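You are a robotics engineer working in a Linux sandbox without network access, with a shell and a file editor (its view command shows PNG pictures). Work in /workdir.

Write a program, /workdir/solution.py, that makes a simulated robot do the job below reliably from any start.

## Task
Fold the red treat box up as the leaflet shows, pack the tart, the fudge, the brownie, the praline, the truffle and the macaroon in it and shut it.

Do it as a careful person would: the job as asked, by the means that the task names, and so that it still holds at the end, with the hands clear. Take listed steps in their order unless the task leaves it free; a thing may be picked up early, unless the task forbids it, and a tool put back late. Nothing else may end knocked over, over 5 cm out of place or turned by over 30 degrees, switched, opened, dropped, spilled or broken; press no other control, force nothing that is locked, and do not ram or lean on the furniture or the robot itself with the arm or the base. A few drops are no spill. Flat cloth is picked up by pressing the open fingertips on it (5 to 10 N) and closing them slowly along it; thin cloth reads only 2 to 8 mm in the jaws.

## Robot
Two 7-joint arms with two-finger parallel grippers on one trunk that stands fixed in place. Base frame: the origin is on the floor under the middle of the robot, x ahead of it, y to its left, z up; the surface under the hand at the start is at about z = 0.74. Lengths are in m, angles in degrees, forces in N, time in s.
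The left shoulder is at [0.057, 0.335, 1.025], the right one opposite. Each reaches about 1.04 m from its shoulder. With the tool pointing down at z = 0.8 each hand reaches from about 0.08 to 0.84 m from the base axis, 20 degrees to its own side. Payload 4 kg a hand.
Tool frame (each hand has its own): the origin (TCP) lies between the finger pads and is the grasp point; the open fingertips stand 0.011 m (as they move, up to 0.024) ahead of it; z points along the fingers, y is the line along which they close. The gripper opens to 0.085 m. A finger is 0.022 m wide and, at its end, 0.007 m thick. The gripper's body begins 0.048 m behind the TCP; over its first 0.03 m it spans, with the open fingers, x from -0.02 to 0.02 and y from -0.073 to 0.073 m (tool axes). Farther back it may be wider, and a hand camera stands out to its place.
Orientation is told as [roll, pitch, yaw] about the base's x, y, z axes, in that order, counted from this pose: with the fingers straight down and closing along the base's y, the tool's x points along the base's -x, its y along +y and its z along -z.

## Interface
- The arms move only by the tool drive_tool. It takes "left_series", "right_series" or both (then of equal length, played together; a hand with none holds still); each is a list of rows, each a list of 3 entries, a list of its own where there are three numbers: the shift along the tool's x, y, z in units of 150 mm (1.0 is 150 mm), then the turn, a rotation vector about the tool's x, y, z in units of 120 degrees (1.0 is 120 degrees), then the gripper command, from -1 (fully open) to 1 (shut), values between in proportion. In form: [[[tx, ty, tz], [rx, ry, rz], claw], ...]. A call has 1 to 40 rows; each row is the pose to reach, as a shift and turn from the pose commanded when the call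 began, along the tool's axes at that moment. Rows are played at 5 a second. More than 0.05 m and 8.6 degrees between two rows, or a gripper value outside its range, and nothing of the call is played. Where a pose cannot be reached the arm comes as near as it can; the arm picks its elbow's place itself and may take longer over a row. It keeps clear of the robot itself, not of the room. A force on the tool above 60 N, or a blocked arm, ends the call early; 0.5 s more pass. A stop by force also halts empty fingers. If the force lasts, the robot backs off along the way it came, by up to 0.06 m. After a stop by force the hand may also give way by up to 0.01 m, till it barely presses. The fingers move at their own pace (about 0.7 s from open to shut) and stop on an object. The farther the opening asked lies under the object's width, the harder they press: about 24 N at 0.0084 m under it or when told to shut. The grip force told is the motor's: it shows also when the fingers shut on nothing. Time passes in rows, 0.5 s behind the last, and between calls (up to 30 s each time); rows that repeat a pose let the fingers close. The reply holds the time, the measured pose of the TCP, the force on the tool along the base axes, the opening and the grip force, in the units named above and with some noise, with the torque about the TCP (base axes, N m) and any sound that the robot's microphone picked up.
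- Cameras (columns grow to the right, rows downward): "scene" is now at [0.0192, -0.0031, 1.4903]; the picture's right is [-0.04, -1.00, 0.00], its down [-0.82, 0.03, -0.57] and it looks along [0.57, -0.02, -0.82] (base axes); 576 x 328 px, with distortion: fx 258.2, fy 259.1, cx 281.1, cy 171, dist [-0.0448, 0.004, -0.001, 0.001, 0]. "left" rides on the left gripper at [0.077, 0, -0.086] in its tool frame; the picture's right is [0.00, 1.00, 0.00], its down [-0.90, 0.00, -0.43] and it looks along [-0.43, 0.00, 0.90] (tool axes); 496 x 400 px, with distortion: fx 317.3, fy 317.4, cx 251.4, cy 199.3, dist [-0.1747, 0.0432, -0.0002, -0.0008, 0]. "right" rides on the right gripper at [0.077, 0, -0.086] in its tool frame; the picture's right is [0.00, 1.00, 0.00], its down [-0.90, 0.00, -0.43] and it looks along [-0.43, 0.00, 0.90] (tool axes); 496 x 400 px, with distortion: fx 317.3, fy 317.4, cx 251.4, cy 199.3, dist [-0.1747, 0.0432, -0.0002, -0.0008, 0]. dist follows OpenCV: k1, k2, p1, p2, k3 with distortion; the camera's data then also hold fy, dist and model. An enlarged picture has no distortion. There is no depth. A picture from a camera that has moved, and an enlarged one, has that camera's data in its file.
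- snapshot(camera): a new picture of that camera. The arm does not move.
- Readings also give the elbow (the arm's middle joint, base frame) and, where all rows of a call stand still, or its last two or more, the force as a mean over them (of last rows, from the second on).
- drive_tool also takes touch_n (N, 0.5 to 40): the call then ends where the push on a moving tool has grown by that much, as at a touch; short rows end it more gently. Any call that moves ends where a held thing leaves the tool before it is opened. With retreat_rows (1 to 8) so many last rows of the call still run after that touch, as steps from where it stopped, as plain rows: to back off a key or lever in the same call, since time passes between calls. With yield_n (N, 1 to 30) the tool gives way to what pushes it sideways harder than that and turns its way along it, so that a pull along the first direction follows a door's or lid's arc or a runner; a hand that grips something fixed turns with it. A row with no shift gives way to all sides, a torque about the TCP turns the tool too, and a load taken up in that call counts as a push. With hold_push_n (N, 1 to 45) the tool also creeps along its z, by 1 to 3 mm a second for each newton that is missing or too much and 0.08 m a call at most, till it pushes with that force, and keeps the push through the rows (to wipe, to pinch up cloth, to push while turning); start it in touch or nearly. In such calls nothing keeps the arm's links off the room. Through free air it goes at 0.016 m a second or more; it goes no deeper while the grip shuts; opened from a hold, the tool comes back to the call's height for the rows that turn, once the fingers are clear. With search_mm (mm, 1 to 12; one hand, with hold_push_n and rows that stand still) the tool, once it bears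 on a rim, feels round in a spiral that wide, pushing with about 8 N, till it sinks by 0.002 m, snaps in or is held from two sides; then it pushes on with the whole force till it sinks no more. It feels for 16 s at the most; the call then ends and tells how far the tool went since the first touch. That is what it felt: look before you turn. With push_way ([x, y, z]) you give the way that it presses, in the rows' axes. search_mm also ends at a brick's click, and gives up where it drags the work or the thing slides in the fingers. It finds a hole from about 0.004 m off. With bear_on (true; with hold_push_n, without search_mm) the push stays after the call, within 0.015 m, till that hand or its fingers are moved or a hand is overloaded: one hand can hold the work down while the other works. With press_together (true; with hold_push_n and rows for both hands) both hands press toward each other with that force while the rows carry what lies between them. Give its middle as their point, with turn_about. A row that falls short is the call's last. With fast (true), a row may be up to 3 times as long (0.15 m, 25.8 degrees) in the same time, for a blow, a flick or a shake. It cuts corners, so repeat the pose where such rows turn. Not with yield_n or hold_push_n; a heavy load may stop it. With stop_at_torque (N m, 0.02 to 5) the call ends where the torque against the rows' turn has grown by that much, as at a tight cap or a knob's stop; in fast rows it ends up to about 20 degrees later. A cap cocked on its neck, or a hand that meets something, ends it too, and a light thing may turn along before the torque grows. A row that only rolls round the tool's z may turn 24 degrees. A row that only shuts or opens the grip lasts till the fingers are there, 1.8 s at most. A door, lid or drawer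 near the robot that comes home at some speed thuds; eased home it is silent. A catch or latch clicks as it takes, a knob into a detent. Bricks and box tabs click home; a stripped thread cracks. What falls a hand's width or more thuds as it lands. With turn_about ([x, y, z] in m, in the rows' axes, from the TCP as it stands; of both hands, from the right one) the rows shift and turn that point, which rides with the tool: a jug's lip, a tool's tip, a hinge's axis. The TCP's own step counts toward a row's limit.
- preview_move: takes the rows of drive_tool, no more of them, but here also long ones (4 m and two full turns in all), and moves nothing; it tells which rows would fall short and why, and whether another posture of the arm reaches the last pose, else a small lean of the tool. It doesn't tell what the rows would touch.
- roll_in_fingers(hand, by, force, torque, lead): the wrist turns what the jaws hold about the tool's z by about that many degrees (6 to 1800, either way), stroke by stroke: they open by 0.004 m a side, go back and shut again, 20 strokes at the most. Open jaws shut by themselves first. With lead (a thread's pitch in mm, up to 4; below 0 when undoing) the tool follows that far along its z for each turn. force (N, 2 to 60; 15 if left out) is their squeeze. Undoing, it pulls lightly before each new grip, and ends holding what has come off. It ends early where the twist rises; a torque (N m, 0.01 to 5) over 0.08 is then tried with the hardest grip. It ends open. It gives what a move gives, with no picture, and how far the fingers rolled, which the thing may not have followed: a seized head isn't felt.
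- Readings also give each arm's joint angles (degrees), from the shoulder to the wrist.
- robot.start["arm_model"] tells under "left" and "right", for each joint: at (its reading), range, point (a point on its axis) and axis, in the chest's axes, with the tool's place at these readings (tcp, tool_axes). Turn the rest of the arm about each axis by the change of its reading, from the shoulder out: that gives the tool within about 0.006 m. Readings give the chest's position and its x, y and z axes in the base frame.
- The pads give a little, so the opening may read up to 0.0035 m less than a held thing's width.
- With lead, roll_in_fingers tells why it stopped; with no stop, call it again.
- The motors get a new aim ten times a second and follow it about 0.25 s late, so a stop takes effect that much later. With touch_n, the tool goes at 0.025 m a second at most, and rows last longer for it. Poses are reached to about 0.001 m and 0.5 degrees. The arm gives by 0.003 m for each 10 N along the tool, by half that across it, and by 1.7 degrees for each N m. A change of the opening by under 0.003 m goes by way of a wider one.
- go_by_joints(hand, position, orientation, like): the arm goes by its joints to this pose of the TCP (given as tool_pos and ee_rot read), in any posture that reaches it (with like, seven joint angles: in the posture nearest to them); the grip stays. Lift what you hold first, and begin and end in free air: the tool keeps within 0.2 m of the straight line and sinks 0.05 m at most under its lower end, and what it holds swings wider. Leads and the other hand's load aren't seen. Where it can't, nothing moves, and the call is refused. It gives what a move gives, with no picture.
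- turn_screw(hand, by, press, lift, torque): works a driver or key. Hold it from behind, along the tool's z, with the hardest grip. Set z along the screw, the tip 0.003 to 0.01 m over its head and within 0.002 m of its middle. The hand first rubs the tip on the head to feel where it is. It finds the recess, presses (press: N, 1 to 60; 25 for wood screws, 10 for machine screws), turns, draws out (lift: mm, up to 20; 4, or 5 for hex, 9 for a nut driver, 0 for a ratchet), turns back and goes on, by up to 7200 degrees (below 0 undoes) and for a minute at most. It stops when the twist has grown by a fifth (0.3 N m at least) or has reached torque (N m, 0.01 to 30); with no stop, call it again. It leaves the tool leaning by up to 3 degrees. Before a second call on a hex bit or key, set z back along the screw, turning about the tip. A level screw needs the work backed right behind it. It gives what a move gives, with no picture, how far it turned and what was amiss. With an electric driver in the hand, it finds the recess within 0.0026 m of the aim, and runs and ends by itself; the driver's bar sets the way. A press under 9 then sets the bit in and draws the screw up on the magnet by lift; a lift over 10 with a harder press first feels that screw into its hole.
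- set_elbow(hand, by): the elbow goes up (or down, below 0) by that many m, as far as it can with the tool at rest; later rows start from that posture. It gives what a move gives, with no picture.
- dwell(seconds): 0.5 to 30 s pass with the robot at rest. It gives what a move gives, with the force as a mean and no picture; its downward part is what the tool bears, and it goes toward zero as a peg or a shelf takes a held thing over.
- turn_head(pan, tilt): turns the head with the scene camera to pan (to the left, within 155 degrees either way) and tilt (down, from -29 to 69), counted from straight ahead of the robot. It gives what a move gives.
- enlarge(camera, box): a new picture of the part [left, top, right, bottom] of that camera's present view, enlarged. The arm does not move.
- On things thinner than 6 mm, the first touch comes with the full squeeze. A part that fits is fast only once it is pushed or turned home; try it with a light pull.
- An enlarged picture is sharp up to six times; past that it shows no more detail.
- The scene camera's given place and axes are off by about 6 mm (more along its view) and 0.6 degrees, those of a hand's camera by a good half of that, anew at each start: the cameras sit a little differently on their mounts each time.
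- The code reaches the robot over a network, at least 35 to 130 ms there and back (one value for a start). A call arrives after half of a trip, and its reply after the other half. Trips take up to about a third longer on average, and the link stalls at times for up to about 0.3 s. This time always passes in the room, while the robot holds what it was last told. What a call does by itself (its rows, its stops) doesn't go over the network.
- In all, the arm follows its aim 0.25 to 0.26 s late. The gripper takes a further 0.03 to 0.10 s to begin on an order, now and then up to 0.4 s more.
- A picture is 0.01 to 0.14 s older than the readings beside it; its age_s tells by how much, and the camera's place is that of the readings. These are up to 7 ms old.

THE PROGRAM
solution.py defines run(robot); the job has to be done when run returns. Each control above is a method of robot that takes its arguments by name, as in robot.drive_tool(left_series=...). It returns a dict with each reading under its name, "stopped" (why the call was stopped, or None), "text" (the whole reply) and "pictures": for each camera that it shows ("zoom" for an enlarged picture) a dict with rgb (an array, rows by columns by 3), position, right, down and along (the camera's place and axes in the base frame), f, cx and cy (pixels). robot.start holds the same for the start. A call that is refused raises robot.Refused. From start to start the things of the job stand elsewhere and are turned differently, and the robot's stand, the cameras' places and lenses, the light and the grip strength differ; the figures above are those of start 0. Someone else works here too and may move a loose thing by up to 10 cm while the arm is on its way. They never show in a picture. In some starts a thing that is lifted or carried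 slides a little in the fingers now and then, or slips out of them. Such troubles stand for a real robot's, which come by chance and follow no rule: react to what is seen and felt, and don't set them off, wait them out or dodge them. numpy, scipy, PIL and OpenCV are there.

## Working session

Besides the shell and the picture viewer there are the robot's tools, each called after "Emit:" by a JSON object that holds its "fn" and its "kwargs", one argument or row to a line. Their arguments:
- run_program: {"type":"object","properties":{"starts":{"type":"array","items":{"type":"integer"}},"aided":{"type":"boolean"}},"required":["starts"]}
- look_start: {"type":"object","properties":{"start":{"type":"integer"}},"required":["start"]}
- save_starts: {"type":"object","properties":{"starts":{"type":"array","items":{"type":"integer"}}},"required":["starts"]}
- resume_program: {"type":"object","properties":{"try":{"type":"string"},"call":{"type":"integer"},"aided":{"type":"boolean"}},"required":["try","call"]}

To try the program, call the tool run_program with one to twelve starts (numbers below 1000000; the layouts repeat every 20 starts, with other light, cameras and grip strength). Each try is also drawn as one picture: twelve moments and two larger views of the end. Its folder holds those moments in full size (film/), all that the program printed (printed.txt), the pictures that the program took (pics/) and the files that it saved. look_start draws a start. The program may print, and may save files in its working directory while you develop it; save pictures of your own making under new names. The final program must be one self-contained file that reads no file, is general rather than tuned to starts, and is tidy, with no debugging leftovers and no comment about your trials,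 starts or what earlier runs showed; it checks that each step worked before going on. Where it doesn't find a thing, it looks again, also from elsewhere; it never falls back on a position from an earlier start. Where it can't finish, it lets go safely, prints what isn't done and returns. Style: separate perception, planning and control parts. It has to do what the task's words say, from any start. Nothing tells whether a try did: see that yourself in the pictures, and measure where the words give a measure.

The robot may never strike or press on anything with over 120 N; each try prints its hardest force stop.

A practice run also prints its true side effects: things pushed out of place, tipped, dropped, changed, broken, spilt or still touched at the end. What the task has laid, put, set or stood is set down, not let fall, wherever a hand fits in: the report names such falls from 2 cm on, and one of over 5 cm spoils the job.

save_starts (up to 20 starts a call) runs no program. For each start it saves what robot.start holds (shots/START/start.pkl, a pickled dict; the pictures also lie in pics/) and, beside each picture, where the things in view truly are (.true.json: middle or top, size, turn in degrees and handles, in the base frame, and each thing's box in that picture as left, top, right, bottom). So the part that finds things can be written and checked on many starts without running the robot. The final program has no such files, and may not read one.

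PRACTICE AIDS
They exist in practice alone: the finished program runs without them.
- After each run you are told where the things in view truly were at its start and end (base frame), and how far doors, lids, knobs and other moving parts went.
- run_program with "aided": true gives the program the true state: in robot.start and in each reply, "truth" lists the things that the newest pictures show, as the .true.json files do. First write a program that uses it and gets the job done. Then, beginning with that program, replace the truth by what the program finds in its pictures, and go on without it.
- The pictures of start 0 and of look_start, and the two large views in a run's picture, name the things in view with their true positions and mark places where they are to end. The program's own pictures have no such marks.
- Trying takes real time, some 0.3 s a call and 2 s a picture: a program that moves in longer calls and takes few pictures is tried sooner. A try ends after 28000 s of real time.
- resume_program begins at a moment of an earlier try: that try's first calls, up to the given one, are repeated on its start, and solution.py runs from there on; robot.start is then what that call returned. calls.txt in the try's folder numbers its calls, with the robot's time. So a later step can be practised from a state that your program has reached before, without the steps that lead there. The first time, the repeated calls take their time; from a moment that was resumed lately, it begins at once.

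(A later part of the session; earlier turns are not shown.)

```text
truly, at the start (base frame, m): red treat box middle [0.562, -0.22, 0.742], turned 162.0 degrees; tart middle [0.368, 0.104, 0.749], turned 157.0 degrees; red treat box inside top [0.561, -0.221, 0.743], turned 162.0 degrees; fudge middle [0.384, -0.058, 0.749], turned 59.0 degrees; brownie middle [0.493, 0.032, 0.749], turned -77.0 degrees; praline middle [0.527, 0.202, 0.748], turned 62.0 degrees; truffle middle [0.549, 0.091, 0.753], turned 176.0 degrees; macaroon middle [0.645, 0.111, 0.752], turned -15.0 degrees; red treat box right side middle [0.449, -0.182, 0.742], turned to -0.0 degrees (shut 90.0, open 0.0); red treat box right front ear middle [0.488, -0.066, 0.741], turned to 0.0 degrees (shut 90.0, open 0.0); red treat box right back ear middle [0.41, -0.298, 0.742], turned to 0.0 degrees (shut 90.0, open 0.0); red treat box front wall middle [0.601, -0.102, 0.741], turned to 0.0 degrees (shut 90.0, open 0.0); red treat box wall top middle [0.611, -0.072, 0.741], turned to 0.0 degrees (shut 90.0, open 0.0); red treat box inner wall middle [0.621, -0.044, 0.741], turned to 0.0 degrees (shut 90.0, open 0.0); red treat box back wall middle [0.523, -0.338, 0.742], turned to -0.0 degrees (shut 90.0, open 0.0); red treat box left side middle [0.675, -0.257, 0.742], turned to 0.0 degrees (shut 90.0, open 0.0)
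truly, at the end (base frame, m): red treat box middle [0.537, -0.115, 0.741], turned 180.0 degrees; tart middle [0.486, -0.094, 0.752], turned 154.0 degrees; red treat box inside top [0.537, -0.117, 0.743], turned 180.0 degrees; fudge middle [0.484, -0.154, 0.752], turned -1.0 degrees; brownie middle [0.538, -0.091, 0.752], turned -1.0 degrees; praline middle [0.59, -0.094, 0.751], turned 62.0 degrees; truffle middle [0.595, -0.152, 0.756], turned -5.0 degrees; macaroon middle [0.535, -0.152, 0.755], turned -16.0 degrees; red treat box wall top middle [0.538, -0.022, 0.797], turned to 78.7 degrees (shut 90.0, open 0.0); red treat box right front ear middle [0.476, -0.021, 0.769], turned to 89.6 degrees (shut 90.0, open 0.0); red treat box front wall middle [0.538, -0.019, 0.769], turned to 89.6 degrees (shut 90.0, open 0.0); red treat box lid flap middle [0.538, -0.03, 0.778], turned to 88.5 degrees (shut 90.0, open 0.0); red treat box inner wall middle [0.538, -0.026, 0.771], turned to 100.4 degrees (shut 90.0, open 0.0); red treat box right back ear middle [0.474, -0.208, 0.769], turned to 89.5 degrees (shut 90.0, open 0.0)
truly, parts that move: red treat box right side turns from 90 (shut) to 0 (open) degrees: -0 at the start, -0 to 158.7 on the way, 89.5 at the end; red treat box right front ear turns from 90 (shut) to 0 (open) degrees: 0 at the start, -70 to 156.8 on the way, 89.6 at the end; red treat box right back ear turns from 90 (shut) to 0 (open) degrees: 0 at the start, -70 to 159.8 on the way, 89.5 at the end; red treat box front wall turns from 90 (shut) to 0 (open) degrees: 0 at the start, 0 to 90.5 on the way, 89.6 at the end; red treat box wall top turns from 90 (shut) to 0 (open) degrees: 0 at the start, -0.3 to 80.6 on the way, 78.7 at the end; red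 treat box inner wall turns from 90 (shut) to 0 (open) degrees: 0 at the start, 0 to 125.7 on the way, 100.4 at the end; red treat box back wall turns from 90 (shut) to 0 (open) degrees: -0 at the start, -0.1 to 90.5 on the way, 87.6 at the end; red treat box left side turns from 90 (shut) to 0 (open) degrees: 0 at the start, 0 to 159.9 on the way, 89.5 at the end

start 77: the program ran to its end; ended at 697 s after 403 calls; force stops 0; side effects: none; picture: runs/089_start77/film.png
truly, at the start (base frame, m): red treat box middle [0.527, -0.206, 0.741], turned -180.0 degrees; tart middle [0.404, 0.087, 0.749], turned 153.0 degrees; red treat box inside top [0.527, -0.208, 0.743], turned -180.0 degrees; fudge middle [0.56, 0.177, 0.749], turned -145.0 degrees; brownie middle [0.401, 0.225, 0.749], turned -163.0 degrees; praline middle [0.539, 0.277, 0.748], turned 130.0 degrees; truffle middle [0.619, 0.058, 0.753], turned -115.0 degrees; macaroon middle [0.625, 0.31, 0.752], turned 7.0 degrees; red treat box front wall middle [0.527, -0.082, 0.741], turned to -0.0 degrees (shut 90.0, open 0.0); red treat box wall top middle [0.527, -0.051, 0.741], turned to -0.0 degrees (shut 90.0, open 0.0); red treat box right side middle [0.408, -0.207, 0.741], turned to 0.0 degrees (shut 90.0, open 0.0); red treat box right front ear middle [0.408, -0.084, 0.741], turned to -0.0 degrees (shut 90.0, open 0.0); red treat box left side middle [0.647, -0.206, 0.741], turned to 0.0 degrees (shut 90.0, open 0.0); red treat box inner wall middle [0.526, -0.021, 0.741], turned to -0.0 degrees (shut 90.0, open 0.0); red treat box left front ear middle [0.646, -0.083, 0.741], turned to -0.0 degrees (shut 90.0, open 0.0); red treat box back wall middle [0.528, -0.331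, 0.741], turned to -0.0 degrees (shut 90.0, open 0.0)
truly, at the end (base frame, m): red treat box middle [0.49, -0.086, 0.741], turned -180.0 degrees; tart middle [0.438, -0.061, 0.752], turned 154.0 degrees; red treat box inside top [0.49, -0.088, 0.743], turned -180.0 degrees; fudge middle [0.438, -0.122, 0.752], turned 180.0 degrees; brownie middle [0.492, -0.061, 0.752], turned -90.0 degrees; praline middle [0.546, -0.064, 0.751], turned 130.0 degrees; truffle middle [0.542, -0.124, 0.756], turned -54.0 degrees; macaroon middle [0.488, -0.122, 0.755], turned 1.0 degrees; red treat box wall top middle [0.49, 0.007, 0.797], turned to 84.8 degrees (shut 90.0, open 0.0); red treat box front wall middle [0.49, 0.01, 0.769], turned to 89.5 degrees (shut 90.0, open 0.0); red treat box lid flap middle [0.49, -0.001, 0.777], turned to 88.4 degrees (shut 90.0, open 0.0); red treat box inner wall middle [0.49, 0.003, 0.77], turned to 94.4 degrees (shut 90.0, open 0.0); red treat box left front ear middle [0.552, 0.007, 0.769], turned to 89.6 degrees (shut 90.0, open 0.0)
truly, parts that move: red treat box front wall turns from 90 (shut) to 0 (open) degrees: -0 at the start, -0 to 90.5 on the way, 89.5 at the end; red treat box wall top turns from 90 (shut) to 0 (open) degrees: -0 at the start, -0.2 to 97.2 on the way, 84.8 at the end; red treat box right side turns from 90 (shut) to 0 (open) degrees: 0 at the start, 0 to 158.8 on the way, 89.5 at the end; red treat box right front ear turns from 90 (shut) to 0 (open) degrees: -0 at the start, -70.3 to 157.6 on the way, 89.6 at the end; red treat box left side turns from 90 (shut) to 0 (open) degrees: 0 at the start, 0 to 159.3 on the way, 90.2 at the end; red treat box inner wall turns from 90 (shut) to 0 (open) degrees: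 -0 at the start, -0 to 109.1 on the way, 94.4 at the end; red treat box left front ear turns from 90 (shut) to 0 (open) degrees: -0 at the start, -71.7 to 163.7 on the way, 89.6 at the end; red treat box back wall turns from 90 (shut) to 0 (open) degrees: -0 at the start, -0.1 to 90.5 on the way, 87.6 at the end

start 78: the program ran to its end; ended at 706 s after 399 calls; force stops 0; side effects: none; picture: runs/089_start78/film.png
truly, at the start (base frame, m): red treat box middle [0.605, -0.155, 0.741], turned -173.0 degrees; tart middle [0.768, 0.087, 0.749], turned 4.0 degrees; red treat box inside top [0.605, -0.157, 0.743], turned -173.0 degrees; fudge middle [0.638, 0.176, 0.749], turned 63.0 degrees; brownie middle [0.629, 0.271, 0.749], turned 29.0 degrees; praline middle [0.463, 0.261, 0.748], turned 153.0 degrees; truffle middle [0.567, 0.155, 0.753], turned -159.0 degrees; macaroon middle [0.485, 0.104, 0.752], turned 45.0 degrees; red treat box right side middle [0.487, -0.17, 0.741], turned to 0.0 degrees (shut 90.0, open 0.0); red treat box right front ear middle [0.472, -0.048, 0.741], turned to -0.0 degrees (shut 90.0, open 0.0); red treat box front wall middle [0.59, -0.032, 0.741], turned to -0.0 degrees (shut 90.0, open 0.0); red treat box wall top middle [0.586, -0.001, 0.741], turned to -0.0 degrees (shut 90.0, open 0.0); red treat box inner wall middle [0.582, 0.029, 0.741], turned to -0.0 degrees (shut 90.0, open 0.0); red treat box right back ear middle [0.503, -0.291, 0.741], turned to 0.0 degrees (shut 90.0, open 0.0); red treat box back wall middle [0.621, -0.278, 0.741], turned to -0.0 degrees (shut 90.0, open 0.0); red treat box left side middle [0.723, -0.14, 0.741], turned to 0.0 degrees (shut 90.0, open 0.0)
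truly, at the end (base frame, m): red treat box middle [0.536, -0.065, 0.741], turned -180.0 degrees; tart middle [0.49, -0.042, 0.752], turned 27.0 degrees; red treat box inside top [0.536, -0.066, 0.743], turned -180.0 degrees; fudge middle [0.486, -0.101, 0.752], turned 0.0 degrees; brownie middle [0.538, -0.038, 0.752], turned 91.0 degrees; praline middle [0.591, -0.041, 0.751], turned 154.0 degrees; truffle middle [0.591, -0.1, 0.756], turned -157.0 degrees; macaroon middle [0.537, -0.099, 0.755], turned 46.0 degrees; red treat box wall top middle [0.535, 0.029, 0.797], turned to 81.9 degrees (shut 90.0, open 0.0); red treat box front wall middle [0.535, 0.032, 0.769], turned to 89.5 degrees (shut 90.0, open 0.0); red treat box lid flap middle [0.535, 0.021, 0.776], turned to 88.1 degrees (shut 90.0, open 0.0); red treat box inner wall middle [0.535, 0.025, 0.77], turned to 97.3 degrees (shut 90.0, open 0.0); red treat box left front ear middle [0.598, 0.029, 0.769], turned to 89.6 degrees (shut 90.0, open 0.0); red treat box right lid wing middle [0.449, -0.069, 0.776], turned to 89.4 degrees (shut 90.0, open 0.0); red treat box right side middle [0.444, -0.065, 0.769], turned to 89.5 degrees (shut 90.0, open 0.0)
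truly, parts that move: red treat box right side turns from 90 (shut) to 0 (open) degrees: 0 at the start, 0 to 158.1 on the way, 89.5 at the end; red treat box right front ear turns from 90 (shut) to 0 (open) degrees: -0 at the start, -67.5 to 160.2 on the way, 89.6 at the end; red treat box front wall turns from 90 (shut) to 0 (open) degrees: -0 at the start, -0.1 to 90.5 on the way, 89.5 at the end; red treat box wall top turns from 90 (shut) to 0 (open) degrees: -0 at the start, -0.3 to 90.9 on the way, 81.9 at the end; red treat box inner wall turns from 90 (shut) to 0 (open) degrees: -0 at the start, -0 to 109.9 on the way, 97.3 at the end; red treat box right back ear turns from 90 (shut) to 0 (open) degrees: 0 at the start, -67.5 to 161.3 on the way, 89.5 at the end; red treat box back wall turns from 90 (shut) to 0 (open) degrees: -0 at the start, -0.1 to 90.5 on the way, 87.6 at the end; red treat box left side turns from 90 (shut) to 0 (open) degrees: 0 at the start, 0 to 159.1 on the way, 89.5 at the end

start 79: the program ran to its end; ended at 714 s after 417 calls; force stops 0; side effects: none; picture: runs/089_start79/film.png
truly, at the start (base frame, m): red treat box middle [0.45, -0.196, 0.741], turned -175.0 degrees; tart middle [0.289, 0.074, 0.749], turned 139.0 degrees; red treat box inside top [0.45, -0.198, 0.743], turned -175.0 degrees; fudge middle [0.551, 0.22, 0.749], turned -76.0 degrees; brownie middle [0.433, 0.107, 0.749], turned 61.0 degrees; praline middle [0.347, 0.179, 0.748], turned 87.0 degrees; truffle middle [0.259, 0.207, 0.753], turned -161.0 degrees; macaroon middle [0.377, 0.265, 0.752], turned -106.0 degrees; red treat box front wall middle [0.439, -0.072, 0.741], turned to -0.0 degrees (shut 90.0, open 0.0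); red treat box wall top middle [0.436, -0.041, 0.741], turned to -0.0 degrees (shut 90.0, open 0.0); red treat box inner wall middle [0.433, -0.011, 0.741], turned to -0.0 degrees (shut 90.0, open 0.0); red treat box left front ear middle [0.557, -0.063, 0.741], turned to -0.0 degrees (shut 90.0, open 0.0); red treat box right front ear middle [0.32, -0.085, 0.741], turned to -0.0 degrees (shut 90.0, open 0.0); red treat box left side middle [0.568, -0.185, 0.741], turned to 0.0 degrees (shut 90.0, open 0.0); red treat box right side middle [0.331, -0.207, 0.741], turned to 0.0 degrees (shut 90.0, open 0.0); red treat box back wall middle [0.461, -0.32, 0.741], turned to -0.0 degrees (shut 90.0, open 0.0)
truly, at the end (base frame, m): red treat box middle [0.428, -0.145, 0.741], turned -178.0 degrees; tart middle [0.376, -0.125, 0.752], turned 140.0 degrees; red treat box inside top [0.428, -0.146, 0.743], turned -178.0 degrees; fudge middle [0.377, -0.189, 0.752], turned -178.0 degrees; brownie middle [0.428, -0.12, 0.752], turned 91.0 degrees; praline middle [0.481, -0.119, 0.751], turned 88.0 degrees; truffle middle [0.484, -0.177, 0.756], turned -120.0 degrees; macaroon middle [0.429, -0.182, 0.755], turned -104.0 degrees; red treat box right back ear middle [0.368, -0.24, 0.769], turned to 89.5 degrees (shut 90.0, open 0.0); red treat box back wall middle [0.431, -0.242, 0.769], turned to 87.6 degrees (shut 90.0, open 0.0); red treat box wall top middle [0.426, -0.051, 0.797], turned to 81.8 degrees (shut 90.0, open 0.0); red treat box left back ear middle [0.493, -0.236, 0.769], turned to 89.5 degrees (shut 90.0, open 0.0); red treat box front wall middle [0.425, -0.048, 0.769], turned to 89.5 degrees (shut 90.0, open 0.0); red treat box right front ear middle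 [0.363, -0.053, 0.769], turned to 89.6 degrees (shut 90.0, open 0.0); red treat box inner wall middle [0.426, -0.055, 0.77], turned to 97.4 degrees (shut 90.0, open 0.0); red treat box lid flap middle [0.426, -0.059, 0.776], turned to 88.2 degrees (shut 90.0, open 0.0)
truly, parts that move: red treat box front wall turns from 90 (shut) to 0 (open) degrees: -0 at the start, -0 to 90.5 on the way, 89.5 at the end; red treat box wall top turns from 90 (shut) to 0 (open) degrees: -0 at the start, -0.2 to 91.1 on the way, 81.8 at the end; red treat box inner wall turns from 90 (shut) to 0 (open) degrees: -0 at the start, -0 to 109.6 on the way, 97.4 at the end; red treat box left front ear turns from 90 (shut) to 0 (open) degrees: -0 at the start, -73.8 to 160.7 on the way, 89.6 at the end; red treat box right front ear turns from 90 (shut) to 0 (open) degrees: -0 at the start, -67.6 to 163.3 on the way, 89.6 at the end; red treat box left side turns from 90 (shut) to 0 (open) degrees: 0 at the start, 0 to 159.6 on the way, 89.5 at the end; red treat box right side turns from 90 (shut) to 0 (open) degrees: 0 at the start, 0 to 158.2 on the way, 89.5 at the end; red treat box back wall turns from 90 (shut) to 0 (open) degrees: -0 at the start, -0.1 to 90.5 on the way, 87.6 at the end

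start 80: the program ran to its end; ended at 726 s after 434 calls; force stops 0; side effects: none; picture: runs/089_start80/film.png
truly, at the start (base frame, m): red treat box middle [0.538, -0.167, 0.741], turned 148.0 degrees; tart middle [0.471, 0.068, 0.749], turned 100.0 degrees; red treat box inside top [0.537, -0.169, 0.743], turned 148.0 degrees; fudge middle [0.695, 0.139, 0.749], turned 10.0 degrees; brownie middle [0.454, 0.295, 0.749], turned 28.0 degrees; praline middle [0.533, 0.162, 0.748], turned 84.0 degrees; truffle middle [0.615, 0.271, 0.753], turned 146.0 degrees; macaroon middle [0.462, 0.178, 0.752], turned 62.0 degrees; red treat box right side middle [0.436, -0.105, 0.741], turned to 0.0 degrees (shut 90.0, open 0.0); red treat box back wall middle [0.473, -0.273, 0.741], turned to -0.0 degrees (shut 90.0, open 0.0); red treat box left side middle [0.64, -0.229, 0.741], turned to -0.0 degrees (shut 90.0, open 0.0); red treat box front wall middle [0.603, -0.061, 0.741], turned to -0.0 degrees (shut 90.0, open 0.0); red treat box right back ear middle [0.373, -0.209, 0.741], turned to 0.0 degrees (shut 90.0, open 0.0); red treat box left back ear middle [0.575, -0.334, 0.741], turned to 0.0 degrees (shut 90.0, open 0.0); red treat box wall top middle [0.619, -0.035, 0.741], turned to -0.0 degrees (shut 90.0, open 0.0); red treat box right front ear middle [0.501, 0.0, 0.741], turned to -0.0 degrees (shut 90.0, open 0.0)
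truly, at the end (base frame, m): red treat box middle [0.527, -0.103, 0.741], turned 178.0 degrees; tart middle [0.476, -0.08, 0.752], turned 100.0 degrees; red treat box inside top [0.527, -0.105, 0.743], turned 178.0 degrees; fudge middle [0.475, -0.143, 0.752], turned -2.0 degrees; brownie middle [0.528, -0.079, 0.752], turned -2.0 degrees; praline middle [0.589, -0.081, 0.751], turned -104.0 degrees; truffle middle [0.58, -0.143, 0.756], turned 144.0 degrees; macaroon middle [0.533, -0.138, 0.755], turned -126.0 degrees; red treat box wall top middle [0.529, -0.009, 0.797], turned to 79.6 degrees (shut 90.0, open 0.0); red treat box right front ear middle [0.467, -0.008, 0.769], turned to 89.6 degrees (shut 90.0, open 0.0); red treat box front wall middle [0.529, -0.006, 0.769], turned to 89.6 degrees (shut 90.0, open 0.0); red treat box lid flap middle [0.529, -0.018, 0.777], turned to 88.4 degrees (shut 90.0, open 0.0); red treat box inner wall middle [0.529, -0.013, 0.771], turned to 99.5 degrees (shut 90.0, open 0.0); red treat box left front ear middle [0.591, -0.011, 0.769], turned to 89.6 degrees (shut 90.0, open 0.0)
truly, parts that move: red treat box right side turns from 90 (shut) to 0 (open) degrees: 0 at the start, 0 to 158.5 on the way, 89.5 at the end; red treat box back wall turns from 90 (shut) to 0 (open) degrees: -0 at the start, -0.1 to 90.5 on the way, 87.6 at the end; red treat box left side turns from 90 (shut) to 0 (open) degrees: -0 at the start, -0 to 159.2 on the way, 89.5 at the end; red treat box front wall turns from 90 (shut) to 0 (open) degrees: -0 at the start, -0.1 to 90.6 on the way, 89.6 at the end; red treat box right back ear turns from 90 (shut) to 0 (open) degrees: 0 at the start, -69.1 to 159.3 on the way, 89.5 at the end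; red treat box left back ear turns from 90 (shut) to 0 (open) degrees: 0 at the start, -71.2 to 161.7 on the way, 89.5 at the end; red treat box wall top turns from 90 (shut) to 0 (open) degrees: -0 at the start, -0.5 to 81.3 on the way, 79.6 at the end; red treat box right front ear turns from 90 (shut) to 0 (open) degrees: -0 at the start, -69.2 to 160.7 on the way, 89.6 at the end

start 81: the program ran to its end; ended at 773 s after 461 calls; force stops 0; side effects: none; picture: runs/089_start81/film.png
truly, at the start (base frame, m): red treat box middle [0.593, -0.315, 0.741], turned 134.0 degrees; tart middle [0.579, -0.024, 0.749], turned -151.0 degrees; red treat box inside top [0.592, -0.316, 0.743], turned 134.0 degrees; fudge middle [0.484, -0.03, 0.749], turned -93.0 degrees; brownie middle [0.601, 0.083, 0.749], turned -140.0 degrees; praline middle [0.525, 0.28, 0.748], turned 69.0 degrees; truffle middle [0.72, 0.012, 0.753], turned 141.0 degrees; macaroon middle [0.687, 0.158, 0.752], turned -67.0 degrees; red treat box right side middle [0.51, -0.229, 0.741], turned to 0.0 degrees (shut 90.0, open 0.0); red treat box right back ear middle [0.422, -0.314, 0.741], turned to 0.0 degrees (shut 90.0, open 0.0); red treat box back wall middle [0.504, -0.401, 0.741], turned to -0.0 degrees (shut 90.0, open 0.0); red treat box right front ear middle [0.599, -0.144, 0.741], turned to 0.0 degrees (shut 90.0, open 0.0); red treat box right lid wing middle [0.34, -0.408, 0.741], turned to 0.0 degrees (shut 90.0, open 0.0); red treat box front wall middle [0.683, -0.228, 0.741], turned to -0.0 degrees (shut 90.0, open 0.0); red treat box lid middle [0.418, -0.484, 0.741], turned to -0.0 degrees (shut 90.0, open 0.0); red treat box wall top middle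 [0.705, -0.207, 0.741], turned to -0.0 degrees (shut 90.0, open 0.0)
truly, at the end (base frame, m): red treat box middle [0.585, -0.197, 0.741], turned 179.0 degrees; tart middle [0.54, -0.173, 0.752], turned 20.0 degrees; red treat box inside top [0.585, -0.198, 0.743], turned 179.0 degrees; fudge middle [0.535, -0.232, 0.752], turned 179.0 degrees; brownie middle [0.585, -0.173, 0.752], turned -91.0 degrees; praline middle [0.637, -0.177, 0.751], turned 67.0 degrees; truffle middle [0.638, -0.236, 0.756], turned 140.0 degrees; macaroon middle [0.585, -0.234, 0.755], turned -68.0 degrees; red treat box right back ear middle [0.52, -0.289, 0.769], turned to 89.5 degrees (shut 90.0, open 0.0); red treat box back wall middle [0.582, -0.294, 0.769], turned to 87.7 degrees (shut 90.0, open 0.0)
truly, parts that move: red treat box right side turns from 90 (shut) to 0 (open) degrees: 0 at the start, 0 to 158.3 on the way, 89.7 at the end; red treat box right back ear turns from 90 (shut) to 0 (open) degrees: 0 at the start, -68.6 to 160.7 on the way, 89.5 at the end; red treat box back wall turns from 90 (shut) to 0 (open) degrees: -0 at the start, -0.1 to 90.5 on the way, 87.7 at the end; red treat box right front ear turns from 90 (shut) to 0 (open) degrees: 0 at the start, -68.6 to 159.3 on the way, 89.6 at the end; red treat box right lid wing turns from 90 (shut) to 0 (open) degrees: 0 at the start, 0 to 154 on the way, 90.3 at the end; red treat box front wall turns from 90 (shut) to 0 (open) degrees: -0 at the start, -0.1 to 90.5 on the way, 89.5 at the end; red treat box lid turns from 90 (shut) to 0 (open) degrees: -0 at the start, -1.3 to 92.2 on the way, 91.8 at the end; red treat box wall top turns from 90 (shut) to 0 (open) degrees: -0 at the start, -0.5 to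 96.9 on the way, 82.1 at the end

start 82: the program ran to its end; ended at 695 s after 409 calls; force stops 0; side effects: none; picture: runs/089_start82/film.png
truly, at the start (base frame, m): red treat box middle [0.437, -0.171, 0.741], turned 160.0 degrees; tart middle [0.612, 0.185, 0.749], turned -154.0 degrees; red treat box inside top [0.437, -0.173, 0.743], turned 160.0 degrees; fudge middle [0.543, 0.307, 0.749], turned 85.0 degrees; brownie middle [0.453, 0.15, 0.749], turned -12.0 degrees; praline middle [0.466, 0.233, 0.748], turned 57.0 degrees; truffle middle [0.519, 0.098, 0.753], turned -57.0 degrees; macaroon middle [0.653, 0.094, 0.752], turned 38.0 degrees; red treat box left side middle [0.55, -0.212, 0.741], turned to 0.0 degrees (shut 90.0, open 0.0); red treat box left front ear middle [0.591, -0.096, 0.741], turned to -0.0 degrees (shut 90.0, open 0.0); red treat box front wall middle [0.48, -0.054, 0.741], turned to -0.0 degrees (shut 90.0, open 0.0); red treat box wall top middle [0.49, -0.025, 0.741], turned to -0.0 degrees (shut 90.0, open 0.0); red treat box inner wall middle [0.5, 0.003, 0.741], turned to -0.0 degrees (shut 90.0, open 0.0); box leaflet middle [0.778, -0.207, 0.873], turned -75.0 degrees; red treat box left back ear middle [0.508, -0.327, 0.741], turned to 0.0 degrees (shut 90.0, open 0.0); red treat box back wall middle [0.395, -0.288, 0.741], turned to -0.0 degrees (shut 90.0, open 0.0)
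truly, at the end (base frame, m): red treat box middle [0.436, -0.141, 0.741], turned 180.0 degrees; tart middle [0.384, -0.119, 0.752], turned -154.0 degrees; red treat box inside top [0.436, -0.143, 0.743], turned 180.0 degrees; fudge middle [0.389, -0.177, 0.752], turned 0.0 degrees; brownie middle [0.437, -0.117, 0.752], turned 0.0 degrees; praline middle [0.498, -0.117, 0.751], turned -127.0 degrees; truffle middle [0.492, -0.178, 0.756], turned -56.0 degrees; macaroon middle [0.437, -0.178, 0.755], turned 38.0 degrees; red treat box wall top middle [0.437, -0.047, 0.797], turned to 84.1 degrees (shut 90.0, open 0.0); red treat box right back ear middle [0.374, -0.234, 0.769], turned to 89.5 degrees (shut 90.0, open 0.0); red treat box back wall middle [0.436, -0.239, 0.769], turned to 87.6 degrees (shut 90.0, open 0.0); red treat box front wall middle [0.437, -0.044, 0.769], turned to 89.5 degrees (shut 90.0, open 0.0); red treat box right front ear middle [0.374, -0.047, 0.769], turned to 89.6 degrees (shut 90.0, open 0.0); red treat box lid flap middle [0.437, -0.056, 0.777], turned to 88.3 degrees (shut 90.0, open 0.0); red treat box inner wall middle [0.437, -0.051, 0.77], turned to 95.1 degrees (shut 90.0, open 0.0); red treat box left back ear middle [0.498, -0.235, 0.769], turned to 89.5 degrees (shut 90.0, open 0.0)
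truly, parts that move: red treat box left side turns from 90 (shut) to 0 (open) degrees: 0 at the start, 0 to 158.6 on the way, 89.5 at the end; red treat box left front ear turns from 90 (shut) to 0 (open) degrees: -0 at the start, -69.9 to 159.6 on the way, 89.6 at the end; red treat box front wall turns from 90 (shut) to 0 (open) degrees: -0 at the start, -0 to 90.5 on the way, 89.5 at the end; red treat box wall top turns from 90 (shut) to 0 (open) degrees: -0 at the start, -0.3 to 95.8 on the way, 84.1 at the end; red treat box inner wall turns from 90 (shut) to 0 (open) degrees: -0 at the start, -0 to 109.7 on the way, 95.1 at the end; red treat box left back ear turns from 90 (shut) to 0 (open) degrees: 0 at the start, -69.8 to 160.9 on the way, 89.5 at the end; red treat box back wall turns from 90 (shut) to 0 (open) degrees: -0 at the start, -0.1 to 90.5 on the way, 87.6 at the end; red treat box lid flap turns from 90 (shut) to 0 (open) degrees: 0 at the start, 0 to 141.5 on the way, 88.3 at the end

start 83: the program ran to its end; ended at 662 s after 402 calls; force stops 0; side effects: none; picture: runs/089_start83/film.png
truly, at the start (base frame, m): red treat box middle [0.548, -0.241, 0.741], turned 155.0 degrees; tart middle [0.509, 0.318, 0.749], turned 100.0 degrees; red treat box inside top [0.548, -0.243, 0.743], turned 155.0 degrees; fudge middle [0.434, 0.185, 0.749], turned -109.0 degrees; brownie middle [0.426, 0.322, 0.749], turned 40.0 degrees; praline middle [0.623, 0.183, 0.748], turned 153.0 degrees; truffle middle [0.466, 0.045, 0.753], turned 161.0 degrees; macaroon middle [0.57, 0.085, 0.752], turned -174.0 degrees; red treat box right side middle [0.44, -0.191, 0.741], turned to 0.0 degrees (shut 90.0, open 0.0); red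 treat box right front ear middle [0.491, -0.08, 0.741], turned to -0.0 degrees (shut 90.0, open 0.0); red treat box front wall middle [0.6, -0.128, 0.741], turned to -0.0 degrees (shut 90.0, open 0.0); red treat box wall top middle [0.613, -0.1, 0.741], turned to -0.0 degrees (shut 90.0, open 0.0); red treat box inner wall middle [0.626, -0.072, 0.741], turned to -0.0 degrees (shut 90.0, open 0.0); red treat box right back ear middle [0.389, -0.303, 0.741], turned to 0.0 degrees (shut 90.0, open 0.0); red treat box back wall middle [0.497, -0.354, 0.741], turned to -0.0 degrees (shut 90.0, open 0.0); red treat box left side middle [0.657, -0.291, 0.741], turned to 0.0 degrees (shut 90.0, open 0.0)
truly, at the end (base frame, m): red treat box middle [0.535, -0.121, 0.741], turned 177.0 degrees; tart middle [0.484, -0.096, 0.752], turned 99.0 degrees; red treat box inside top [0.535, -0.123, 0.743], turned 177.0 degrees; fudge middle [0.48, -0.153, 0.752], turned 177.0 degrees; brownie middle [0.537, -0.095, 0.752], turned -3.0 degrees; praline middle [0.593, -0.101, 0.751], turned 150.0 degrees; truffle middle [0.594, -0.16, 0.756], turned -23.0 degrees; macaroon middle [0.533, -0.159, 0.755], turned -176.0 degrees; red treat box right front ear middle [0.478, -0.024, 0.769], turned to 89.6 degrees (shut 90.0, open 0.0); red treat box wall top middle [0.54, -0.028, 0.797], turned to 78.0 degrees (shut 90.0, open 0.0); red treat box front wall middle [0.54, -0.024, 0.769], turned to 89.6 degrees (shut 90.0, open 0.0); red treat box lid flap middle [0.54, -0.036, 0.777], turned to 88.5 degrees (shut 90.0, open 0.0); red treat box inner wall middle [0.54, -0.031, 0.771], turned to 101.1 degrees (shut 90.0, open 0.0); red treat box right back ear middle [0.468, -0.211, 0.769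], turned to 89.5 degrees (shut 90.0, open 0.0)
truly, parts that move: red treat box right side turns from 90 (shut) to 0 (open) degrees: 0 at the start, 0 to 158.5 on the way, 89.5 at the end; red treat box right front ear turns from 90 (shut) to 0 (open) degrees: -0 at the start, -68.6 to 160 on the way, 89.6 at the end; red treat box front wall turns from 90 (shut) to 0 (open) degrees: -0 at the start, -0.1 to 90.5 on the way, 89.6 at the end; red treat box wall top turns from 90 (shut) to 0 (open) degrees: -0 at the start, -0.3 to 80.2 on the way, 78 at the end; red treat box inner wall turns from 90 (shut) to 0 (open) degrees: -0 at the start, -0 to 125.8 on the way, 101.1 at the end; red treat box right back ear turns from 90 (shut) to 0 (open) degrees: 0 at the start, -68.5 to 159.5 on the way, 89.5 at the end; red treat box back wall turns from 90 (shut) to 0 (open) degrees: -0 at the start, -0.1 to 90.5 on the way, 87.6 at the end; red treat box left side turns from 90 (shut) to 0 (open) degrees: 0 at the start, 0 to 159 on the way, 89.5 at the end

start 84: the program ran to its end; ended at 632 s after 380 calls; force stops 0; side effects: none; picture: runs/089_start84/film.png
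truly, at the start (base frame, m): red treat box middle [0.539, -0.223, 0.741], turned 157.0 degrees; tart middle [0.503, 0.116, 0.749], turned 174.0 degrees; red treat box inside top [0.538, -0.225, 0.743], turned 157.0 degrees; fudge middle [0.469, 0.205, 0.749], turned -11.0 degrees; brownie middle [0.612, 0.124, 0.749], turned 81.0 degrees; praline middle [0.691, 0.165, 0.748], turned 125.0 degrees; truffle middle [0.542, 0.362, 0.753], turned -44.0 degrees; macaroon middle [0.714, 0.051, 0.752], turned -96.0 degrees; red treat box right side middle [0.429, -0.176, 0.741], turned to 0.0 degrees (shut 90.0, open 0.0); red treat box right front ear middle [0.478, -0.064, 0.741], turned to -0.0 degrees (shut 90.0, open 0.0); red treat box front wall middle [0.588, -0.109, 0.741], turned to -0.0 degrees (shut 90.0, open 0.0); red treat box right back ear middle [0.381, -0.289, 0.741], turned to 0.0 degrees (shut 90.0, open 0.0); red treat box wall top middle [0.6, -0.081, 0.741], turned to -0.0 degrees (shut 90.0, open 0.0); red treat box inner wall middle [0.612, -0.053, 0.741], turned to -0.0 degrees (shut 90.0, open 0.0); red treat box back wall middle [0.489, -0.337, 0.741], turned to -0.0 degrees (shut 90.0, open 0.0); red treat box left side middle [0.648, -0.271, 0.741], turned to -0.0 degrees (shut 90.0, open 0.0)
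truly, at the end (base frame, m): red treat box middle [0.54, -0.064, 0.741], turned 176.0 degrees; tart middle [0.49, -0.034, 0.752], turned 171.0 degrees; red treat box inside top [0.54, -0.065, 0.743], turned 176.0 degrees; fudge middle [0.486, -0.094, 0.752], turned -4.0 degrees; brownie middle [0.544, -0.037, 0.752], turned 86.0 degrees; praline middle [0.595, -0.043, 0.751], turned 122.0 degrees; truffle middle [0.597, -0.102, 0.756], turned 130.0 degrees; macaroon middle [0.538, -0.097, 0.755], turned -50.0 degrees; red treat box wall top middle [0.547, 0.03, 0.797], turned to 81.1 degrees (shut 90.0, open 0.0); red treat box front wall middle [0.547, 0.033, 0.769], turned to 89.6 degrees (shut 90.0, open 0.0); red treat box lid flap middle [0.546, 0.021, 0.777], turned to 88.3 degrees (shut 90.0, open 0.0); red treat box inner wall middle [0.546, 0.026, 0.77], turned to 98.0 degrees (shut 90.0, open 0.0); red treat box left front ear middle [0.609, 0.025, 0.769], turned to 89.6 degrees (shut 90.0, open 0.0); red treat box right lid wing middle [0.453, -0.061, 0.776], turned to 89.9 degrees (shut 90.0, open 0.0); red treat box right side middle [0.449, -0.057, 0.769], turned to 89.5 degrees (shut 90.0, open 0.0)
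truly, parts that move: red treat box right side turns from 90 (shut) to 0 (open) degrees: 0 at the start, 0 to 158.6 on the way, 89.5 at the end; red treat box right front ear turns from 90 (shut) to 0 (open) degrees: -0 at the start, -69.7 to 162.2 on the way, 89.6 at the end; red treat box front wall turns from 90 (shut) to 0 (open) degrees: -0 at the start, -0 to 90.5 on the way, 89.6 at the end; red treat box right back ear turns from 90 (shut) to 0 (open) degrees: 0 at the start, -69.6 to 161.9 on the way, 89.5 at the end; red treat box wall top turns from 90 (shut) to 0 (open) degrees: -0 at the start, -0.3 to 96.6 on the way, 81.1 at the end; red treat box inner wall turns from 90 (shut) to 0 (open) degrees: -0 at the start, -0 to 109.5 on the way, 98 at the end; red treat box back wall turns from 90 (shut) to 0 (open) degrees: -0 at the start, -0.1 to 90.5 on the way, 87.6 at the end; red treat box left side turns from 90 (shut) to 0 (open) degrees: -0 at the start, -0 to 159.8 on the way, 89.5 at the end
```

```bash
cd /workdir; cp -r src my/src_089; cat my/final.py; ls; grep -h "NOTE pair\|NOTE laid\|NOTE pick\|draw_free\|FAIL" runs/089_start*/log.txt | head -60
```

```text
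import re, glob
parts = [open(f).read().strip('\n') for f in sorted(glob.glob('/workdir/src/[a-f]_*.py'))]
text = '\n\n\n'.join(parts) + '\n'
assert not re.search(r'\blog\(', text.replace('np.log(', '')), 'log left'
assert 'truth' not in text and 'open(' not in text
open('/workdir/solution.py', 'w').write(text)
print(len(text.splitlines()), 'lines; longest', max(map(len, text.splitlines())))
__pycache__
my
pics
runs
shots
solution.py
src
start0
NOTE pair ('fudge', 'truffle')
NOTE pick tart left cost 0 span 47 pitch 0>0 top (0,0,100) yaw 0 gap 14 at (363,128) slot (-53,24,0)
NOTE pick brownie left cost 0 span 42 pitch 0>0 top (0,0,100) yaw -3 gap 70 at (333,207) slot (0,27,0)
NOTE pick praline left cost 0 span 47 pitch 0>0 top (0,0,100) yaw 0 gap 41 at (456,156) slot (53,24,0)
NOTE pick macaroon left cost 0 span 40 pitch 0>0 top (0,0,100) yaw 0 gap 16 at (544,162) slot (0,-34,0)
NOTE pick truffle left cost 1 span 32 pitch 5>5 top (0,0,100) yaw 0 gap 90 at (528,244) slot (52,146,90)
NOTE laid truffle yaw 90
NOTE pick fudge left cost 3 span 34 pitch 0>0 top (0,0,100) yaw 63 gap 303 at (396,351) slot (-52,159,27)
NOTE laid fudge yaw 27
NOTE pick fudge left cost 10 span 34 pitch -10>-10 top (0,0,100) yaw 33 gap 4 at (403,26) slot (-49,-35,0)
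NOTE pick truffle left cost 7 span 32 pitch -15>15 top (3,62,79) yaw 80 gap 10 at (505,0) slot (53,182,59)
NOTE pick truffle left cost 0 span 32 pitch 0>0 top (0,0,100) yaw 0 gap 36 at (506,63) slot (53,-35,0)
NOTE pair ('fudge', 'truffle')
NOTE pick tart left cost 0 span 47 pitch 0>0 top (0,0,100) yaw 0 gap 13 at (554,89) slot (-53,24,0)
NOTE pick brownie left cost 0 span 42 pitch 0>0 top (0,0,100) yaw -9 gap 45 at (442,133) slot (0,27,0)
NOTE pick praline left cost 0 span 47 pitch 0>0 top (0,0,100) yaw -40 gap 12 at (316,196) slot (53,24,0)
NOTE pick macaroon left cost 0 span 40 pitch 0>0 top (0,0,100) yaw 0 gap 50 at (352,68) slot (0,-34,0)
NOTE pick truffle left cost 1 span 32 pitch 5>5 top (0,0,100) yaw 0 gap 111 at (565,167) slot (52,146,90)
NOTE laid truffle yaw 90
NOTE pick fudge left cost 3 span 34 pitch 0>0 top (0,0,100) yaw 21 gap 262 at (327,268) slot (-52,158,53)
NOTE laid fudge yaw 53
NOTE pick fudge left cost 16 span 59 pitch 5>5 top (0,0,100) yaw -90 gap 12 at (393,-12) slot (-43,169,-92)
  draw_free #338 t560 L(-45,169,5)F(0,0,-0)w34.0g3 R(-0,-384,62)F(-0,-1,-0) | fwg=90 flap=79 fw=90 iw=100 lid=-1 nfe=90 ns=89 wt=79 box(-2,2,-0)
  draw_free #339 t561 L(-45,168,5)F(0,1,-0)w72.9g0 R(-0,-384,62)F(0,1,-0) | fwg=90 flap=79 fw=90 iw=100 lid=-1 nfe=90 ns=89 wt=79 box(-2,2,-0)
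NOTE pick fudge left cost 4 span 34 pitch 0>0 top (0,0,100) yaw 90 gap 44 at (393,45) slot (-49,-35,0)
NOTE pick truffle left cost 3 span 32 pitch 10>10 top (9,12,99) yaw -90 gap 13 at (492,-11) slot (53,-35,0)
NOTE pair ('brownie', 'fudge')
NOTE pick tart left cost 0 span 47 pitch 0>0 top (0,0,100) yaw 0 gap 51 at (311,116) slot (-53,24,0)
NOTE pick praline left cost 0 span 47 pitch 0>0 top (0,0,100) yaw 0 gap 65 at (446,192) slot (53,24,0)
NOTE pick truffle left cost 0 span 32 pitch 0>0 top (0,0,100) yaw 0 gap 25 at (656,101) slot (53,-35,0)
NOTE pick macaroon left cost 0 span 40 pitch 0>0 top (0,0,100) yaw 0 gap 103 at (643,3) slot (0,-34,0)
NOTE pick fudge left cost 0 span 34 pitch 0>0 top (0,0,100) yaw 12 gap 68 at (425,-21) slot (52,158,61)
NOTE laid fudge yaw 61
NOTE pick brownie left cost 0 span 42 pitch 0>0 top (0,0,100) yaw -12 gap 200 at (333,255) slot (-52,158,-51)
NOTE laid brownie yaw -51
NOTE pick fudge left cost 15 span 59 pitch 0>0 top (0,0,100) yaw -90 gap 13 at (437,-77) slot (49,171,-89)
  draw_free #354 t593 L(49,171,6)F(-0,0,-0)w33.9g2 R(-1,-389,62)F(0,0,1) | fs=89 flap=78 fw=90 iw=98 lid=-1 nfe=90 nwg=90 wt=82 box(-1,-1,-0)
  draw_free #355 t594 L(50,170,5)F(-0,-0,-0)w72.9g0 R(-1,-389,63)F(-1,1,-0) | fs=89 fwg=90 flap=78 fw=90 iw=98 lid=-1 nfe=90 wt=82 box(-1,-1,-0)
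NOTE pick fudge left cost 2 span 34 pitch 0>0 top (0,0,100) yaw 90 gap 34 at (439,-30) slot (-53,-35,0)
NOTE pick brownie left cost 15 span 59 pitch 0>0 top (0,0,100) yaw -80 gap 12 at (334,-74) slot (-53,173,-79)
  draw_free #385 t649 L(-52,173,5)F(1,-0,1)w52.3g2 R(-2,-389,62)F(-0,0,1) | fwg=90 flap=78 fw=90 iw=98 lid=-1 ns=89 nwg=90 wt=82 box(-1,-1,-0)
  draw_free #386 t650 L(-52,173,5)F(0,-0,0)w73.8g0 R(-1,-389,63)F(1,0,1) | fwg=90 flap=78 fw=90 iw=98 lid=-1 ns=89 nwg=90 wt=82 box(-1,-1,-0)
NOTE pick brownie left cost 1 span 42 pitch 0>0 top (0,0,100) yaw 36 gap 20 at (336,-30) slot (0,27,0)
NOTE pair ('fudge', 'truffle')
NOTE pick tart left cost 0 span 47 pitch 0>0 top (0,0,100) yaw 0 gap 53 at (369,103) slot (-53,24,0)
NOTE pick brownie left cost 1 span 42 pitch 0>0 top (0,0,100) yaw -78 gap 14 at (494,30) slot (0,27,0)
NOTE pick praline left cost 0 span 47 pitch 0>0 top (0,0,100) yaw 0 gap 32 at (528,201) slot (53,24,0)
NOTE pick macaroon left cost 0 span 40 pitch 0>0 top (0,0,100) yaw 0 gap 66 at (647,110) slot (0,-34,0)
NOTE pick truffle left cost 2 span 32 pitch 15>15 top (0,0,100) yaw 0 gap 96 at (548,90) slot (52,146,90)
NOTE laid truffle yaw 90
NOTE pick fudge left cost 6 span 34 pitch 15>15 top (0,0,100) yaw 60 gap 10 at (386,-58) slot (-52,158,26)
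NOTE laid fudge yaw 26
NOTE pick fudge left cost 16 span 59 pitch 5>5 top (0,0,100) yaw -90 gap 12 at (492,4) slot (-48,166,-89)
  draw_free #358 t572 L(-48,166,5)F(0,0,-1)w57.7g7 R(2,-387,61)F(0,-0,0) | fwg=90 flap=78 fw=90 iw=100 lid=-1 nfe=90 ns=89 wt=79 box(-2,1,-0)
  draw_free #359 t573 L(-47,167,6)F(0,-0,0)w72.9g0 R(2,-387,61)F(-1,-0,0) | fwg=90 flap=78 fw=90 iw=100 lid=-1 nfe=90 ns=89 wt=79 box(-2,1,-0)
NOTE pick fudge left cost 3 span 34 pitch 0>0 top (0,0,100) yaw 21 gap 14 at (494,49) slot (-53,-39,0)
NOTE pick truffle left cost 3 span 32 pitch 10>10 top (9,28,96) yaw -90 gap 14 at (592,2) slot (53,-35,0)
NOTE pair ('brownie', 'truffle')
NOTE pick tart left cost 0 span 47 pitch 0>0 top (0,0,100) yaw 0 gap 22 at (405,87) slot (-53,24,0)
NOTE pick fudge left cost 0 span 34 pitch 0>0 top (0,0,100) yaw 36 gap 27 at (560,177) slot (-53,-35,0)
```

```bash
cd /workdir; mv my/extra.py my/extra_wall.py; python3 my/final.py; python3 my/chk.py /workdir/solution.py; cp solution.py my/solution_090.py; grep -n "print(" solution.py | head -30; grep -n -i "start [0-9]\|trial\|earlier run\|debug\|todo" solution.py
```

```text
2026 lines; longest 140
no attr Piece point
no attr Piece origin
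no attr Piece yaw
no attr Piece local
no attr Righting hand
no attr Righting last_pitch
no attr Righting hand
no attr Righting span
no attr Righting last_pitch
no attr Righting pitch
no attr Righting last_pitch
no attr Righting table
no attr Righting table
no attr Righting treat
no attr Righting pitch
no attr Righting grasp
no attr Righting table
no attr Righting grasp
no attr Freeing hand
no attr Freeing pitch
no attr Freeing grasp
no attr Freeing grasp
no attr Freeing grasp
no attr Freeing span
no attr Freeing grasp
no attr Freeing table
no attr Freeing table
no attr Freeing treat
1929:                    print("The %s left the hand within the box, but is not made out there or anywhere else." % name)
2024:            print("Stopped: %s. Not done: %s." % (failure, "; ".join(text for text, _, _ in STEPS[number:])))
2026:    print("The box is folded, packed and shut.")
456:        trial = model(v)
457:        misses = np.concatenate([edges.misses(trial) for edges in found]) / softness
475:    trials = [box.folded({family[0]: angle}) for angle in np.arange(low, high + 0.1, step)]
476:    return max(trials, key=lambda trial: np.sum(agreement(views, trial, family, play=2.5) - 0.35))
```

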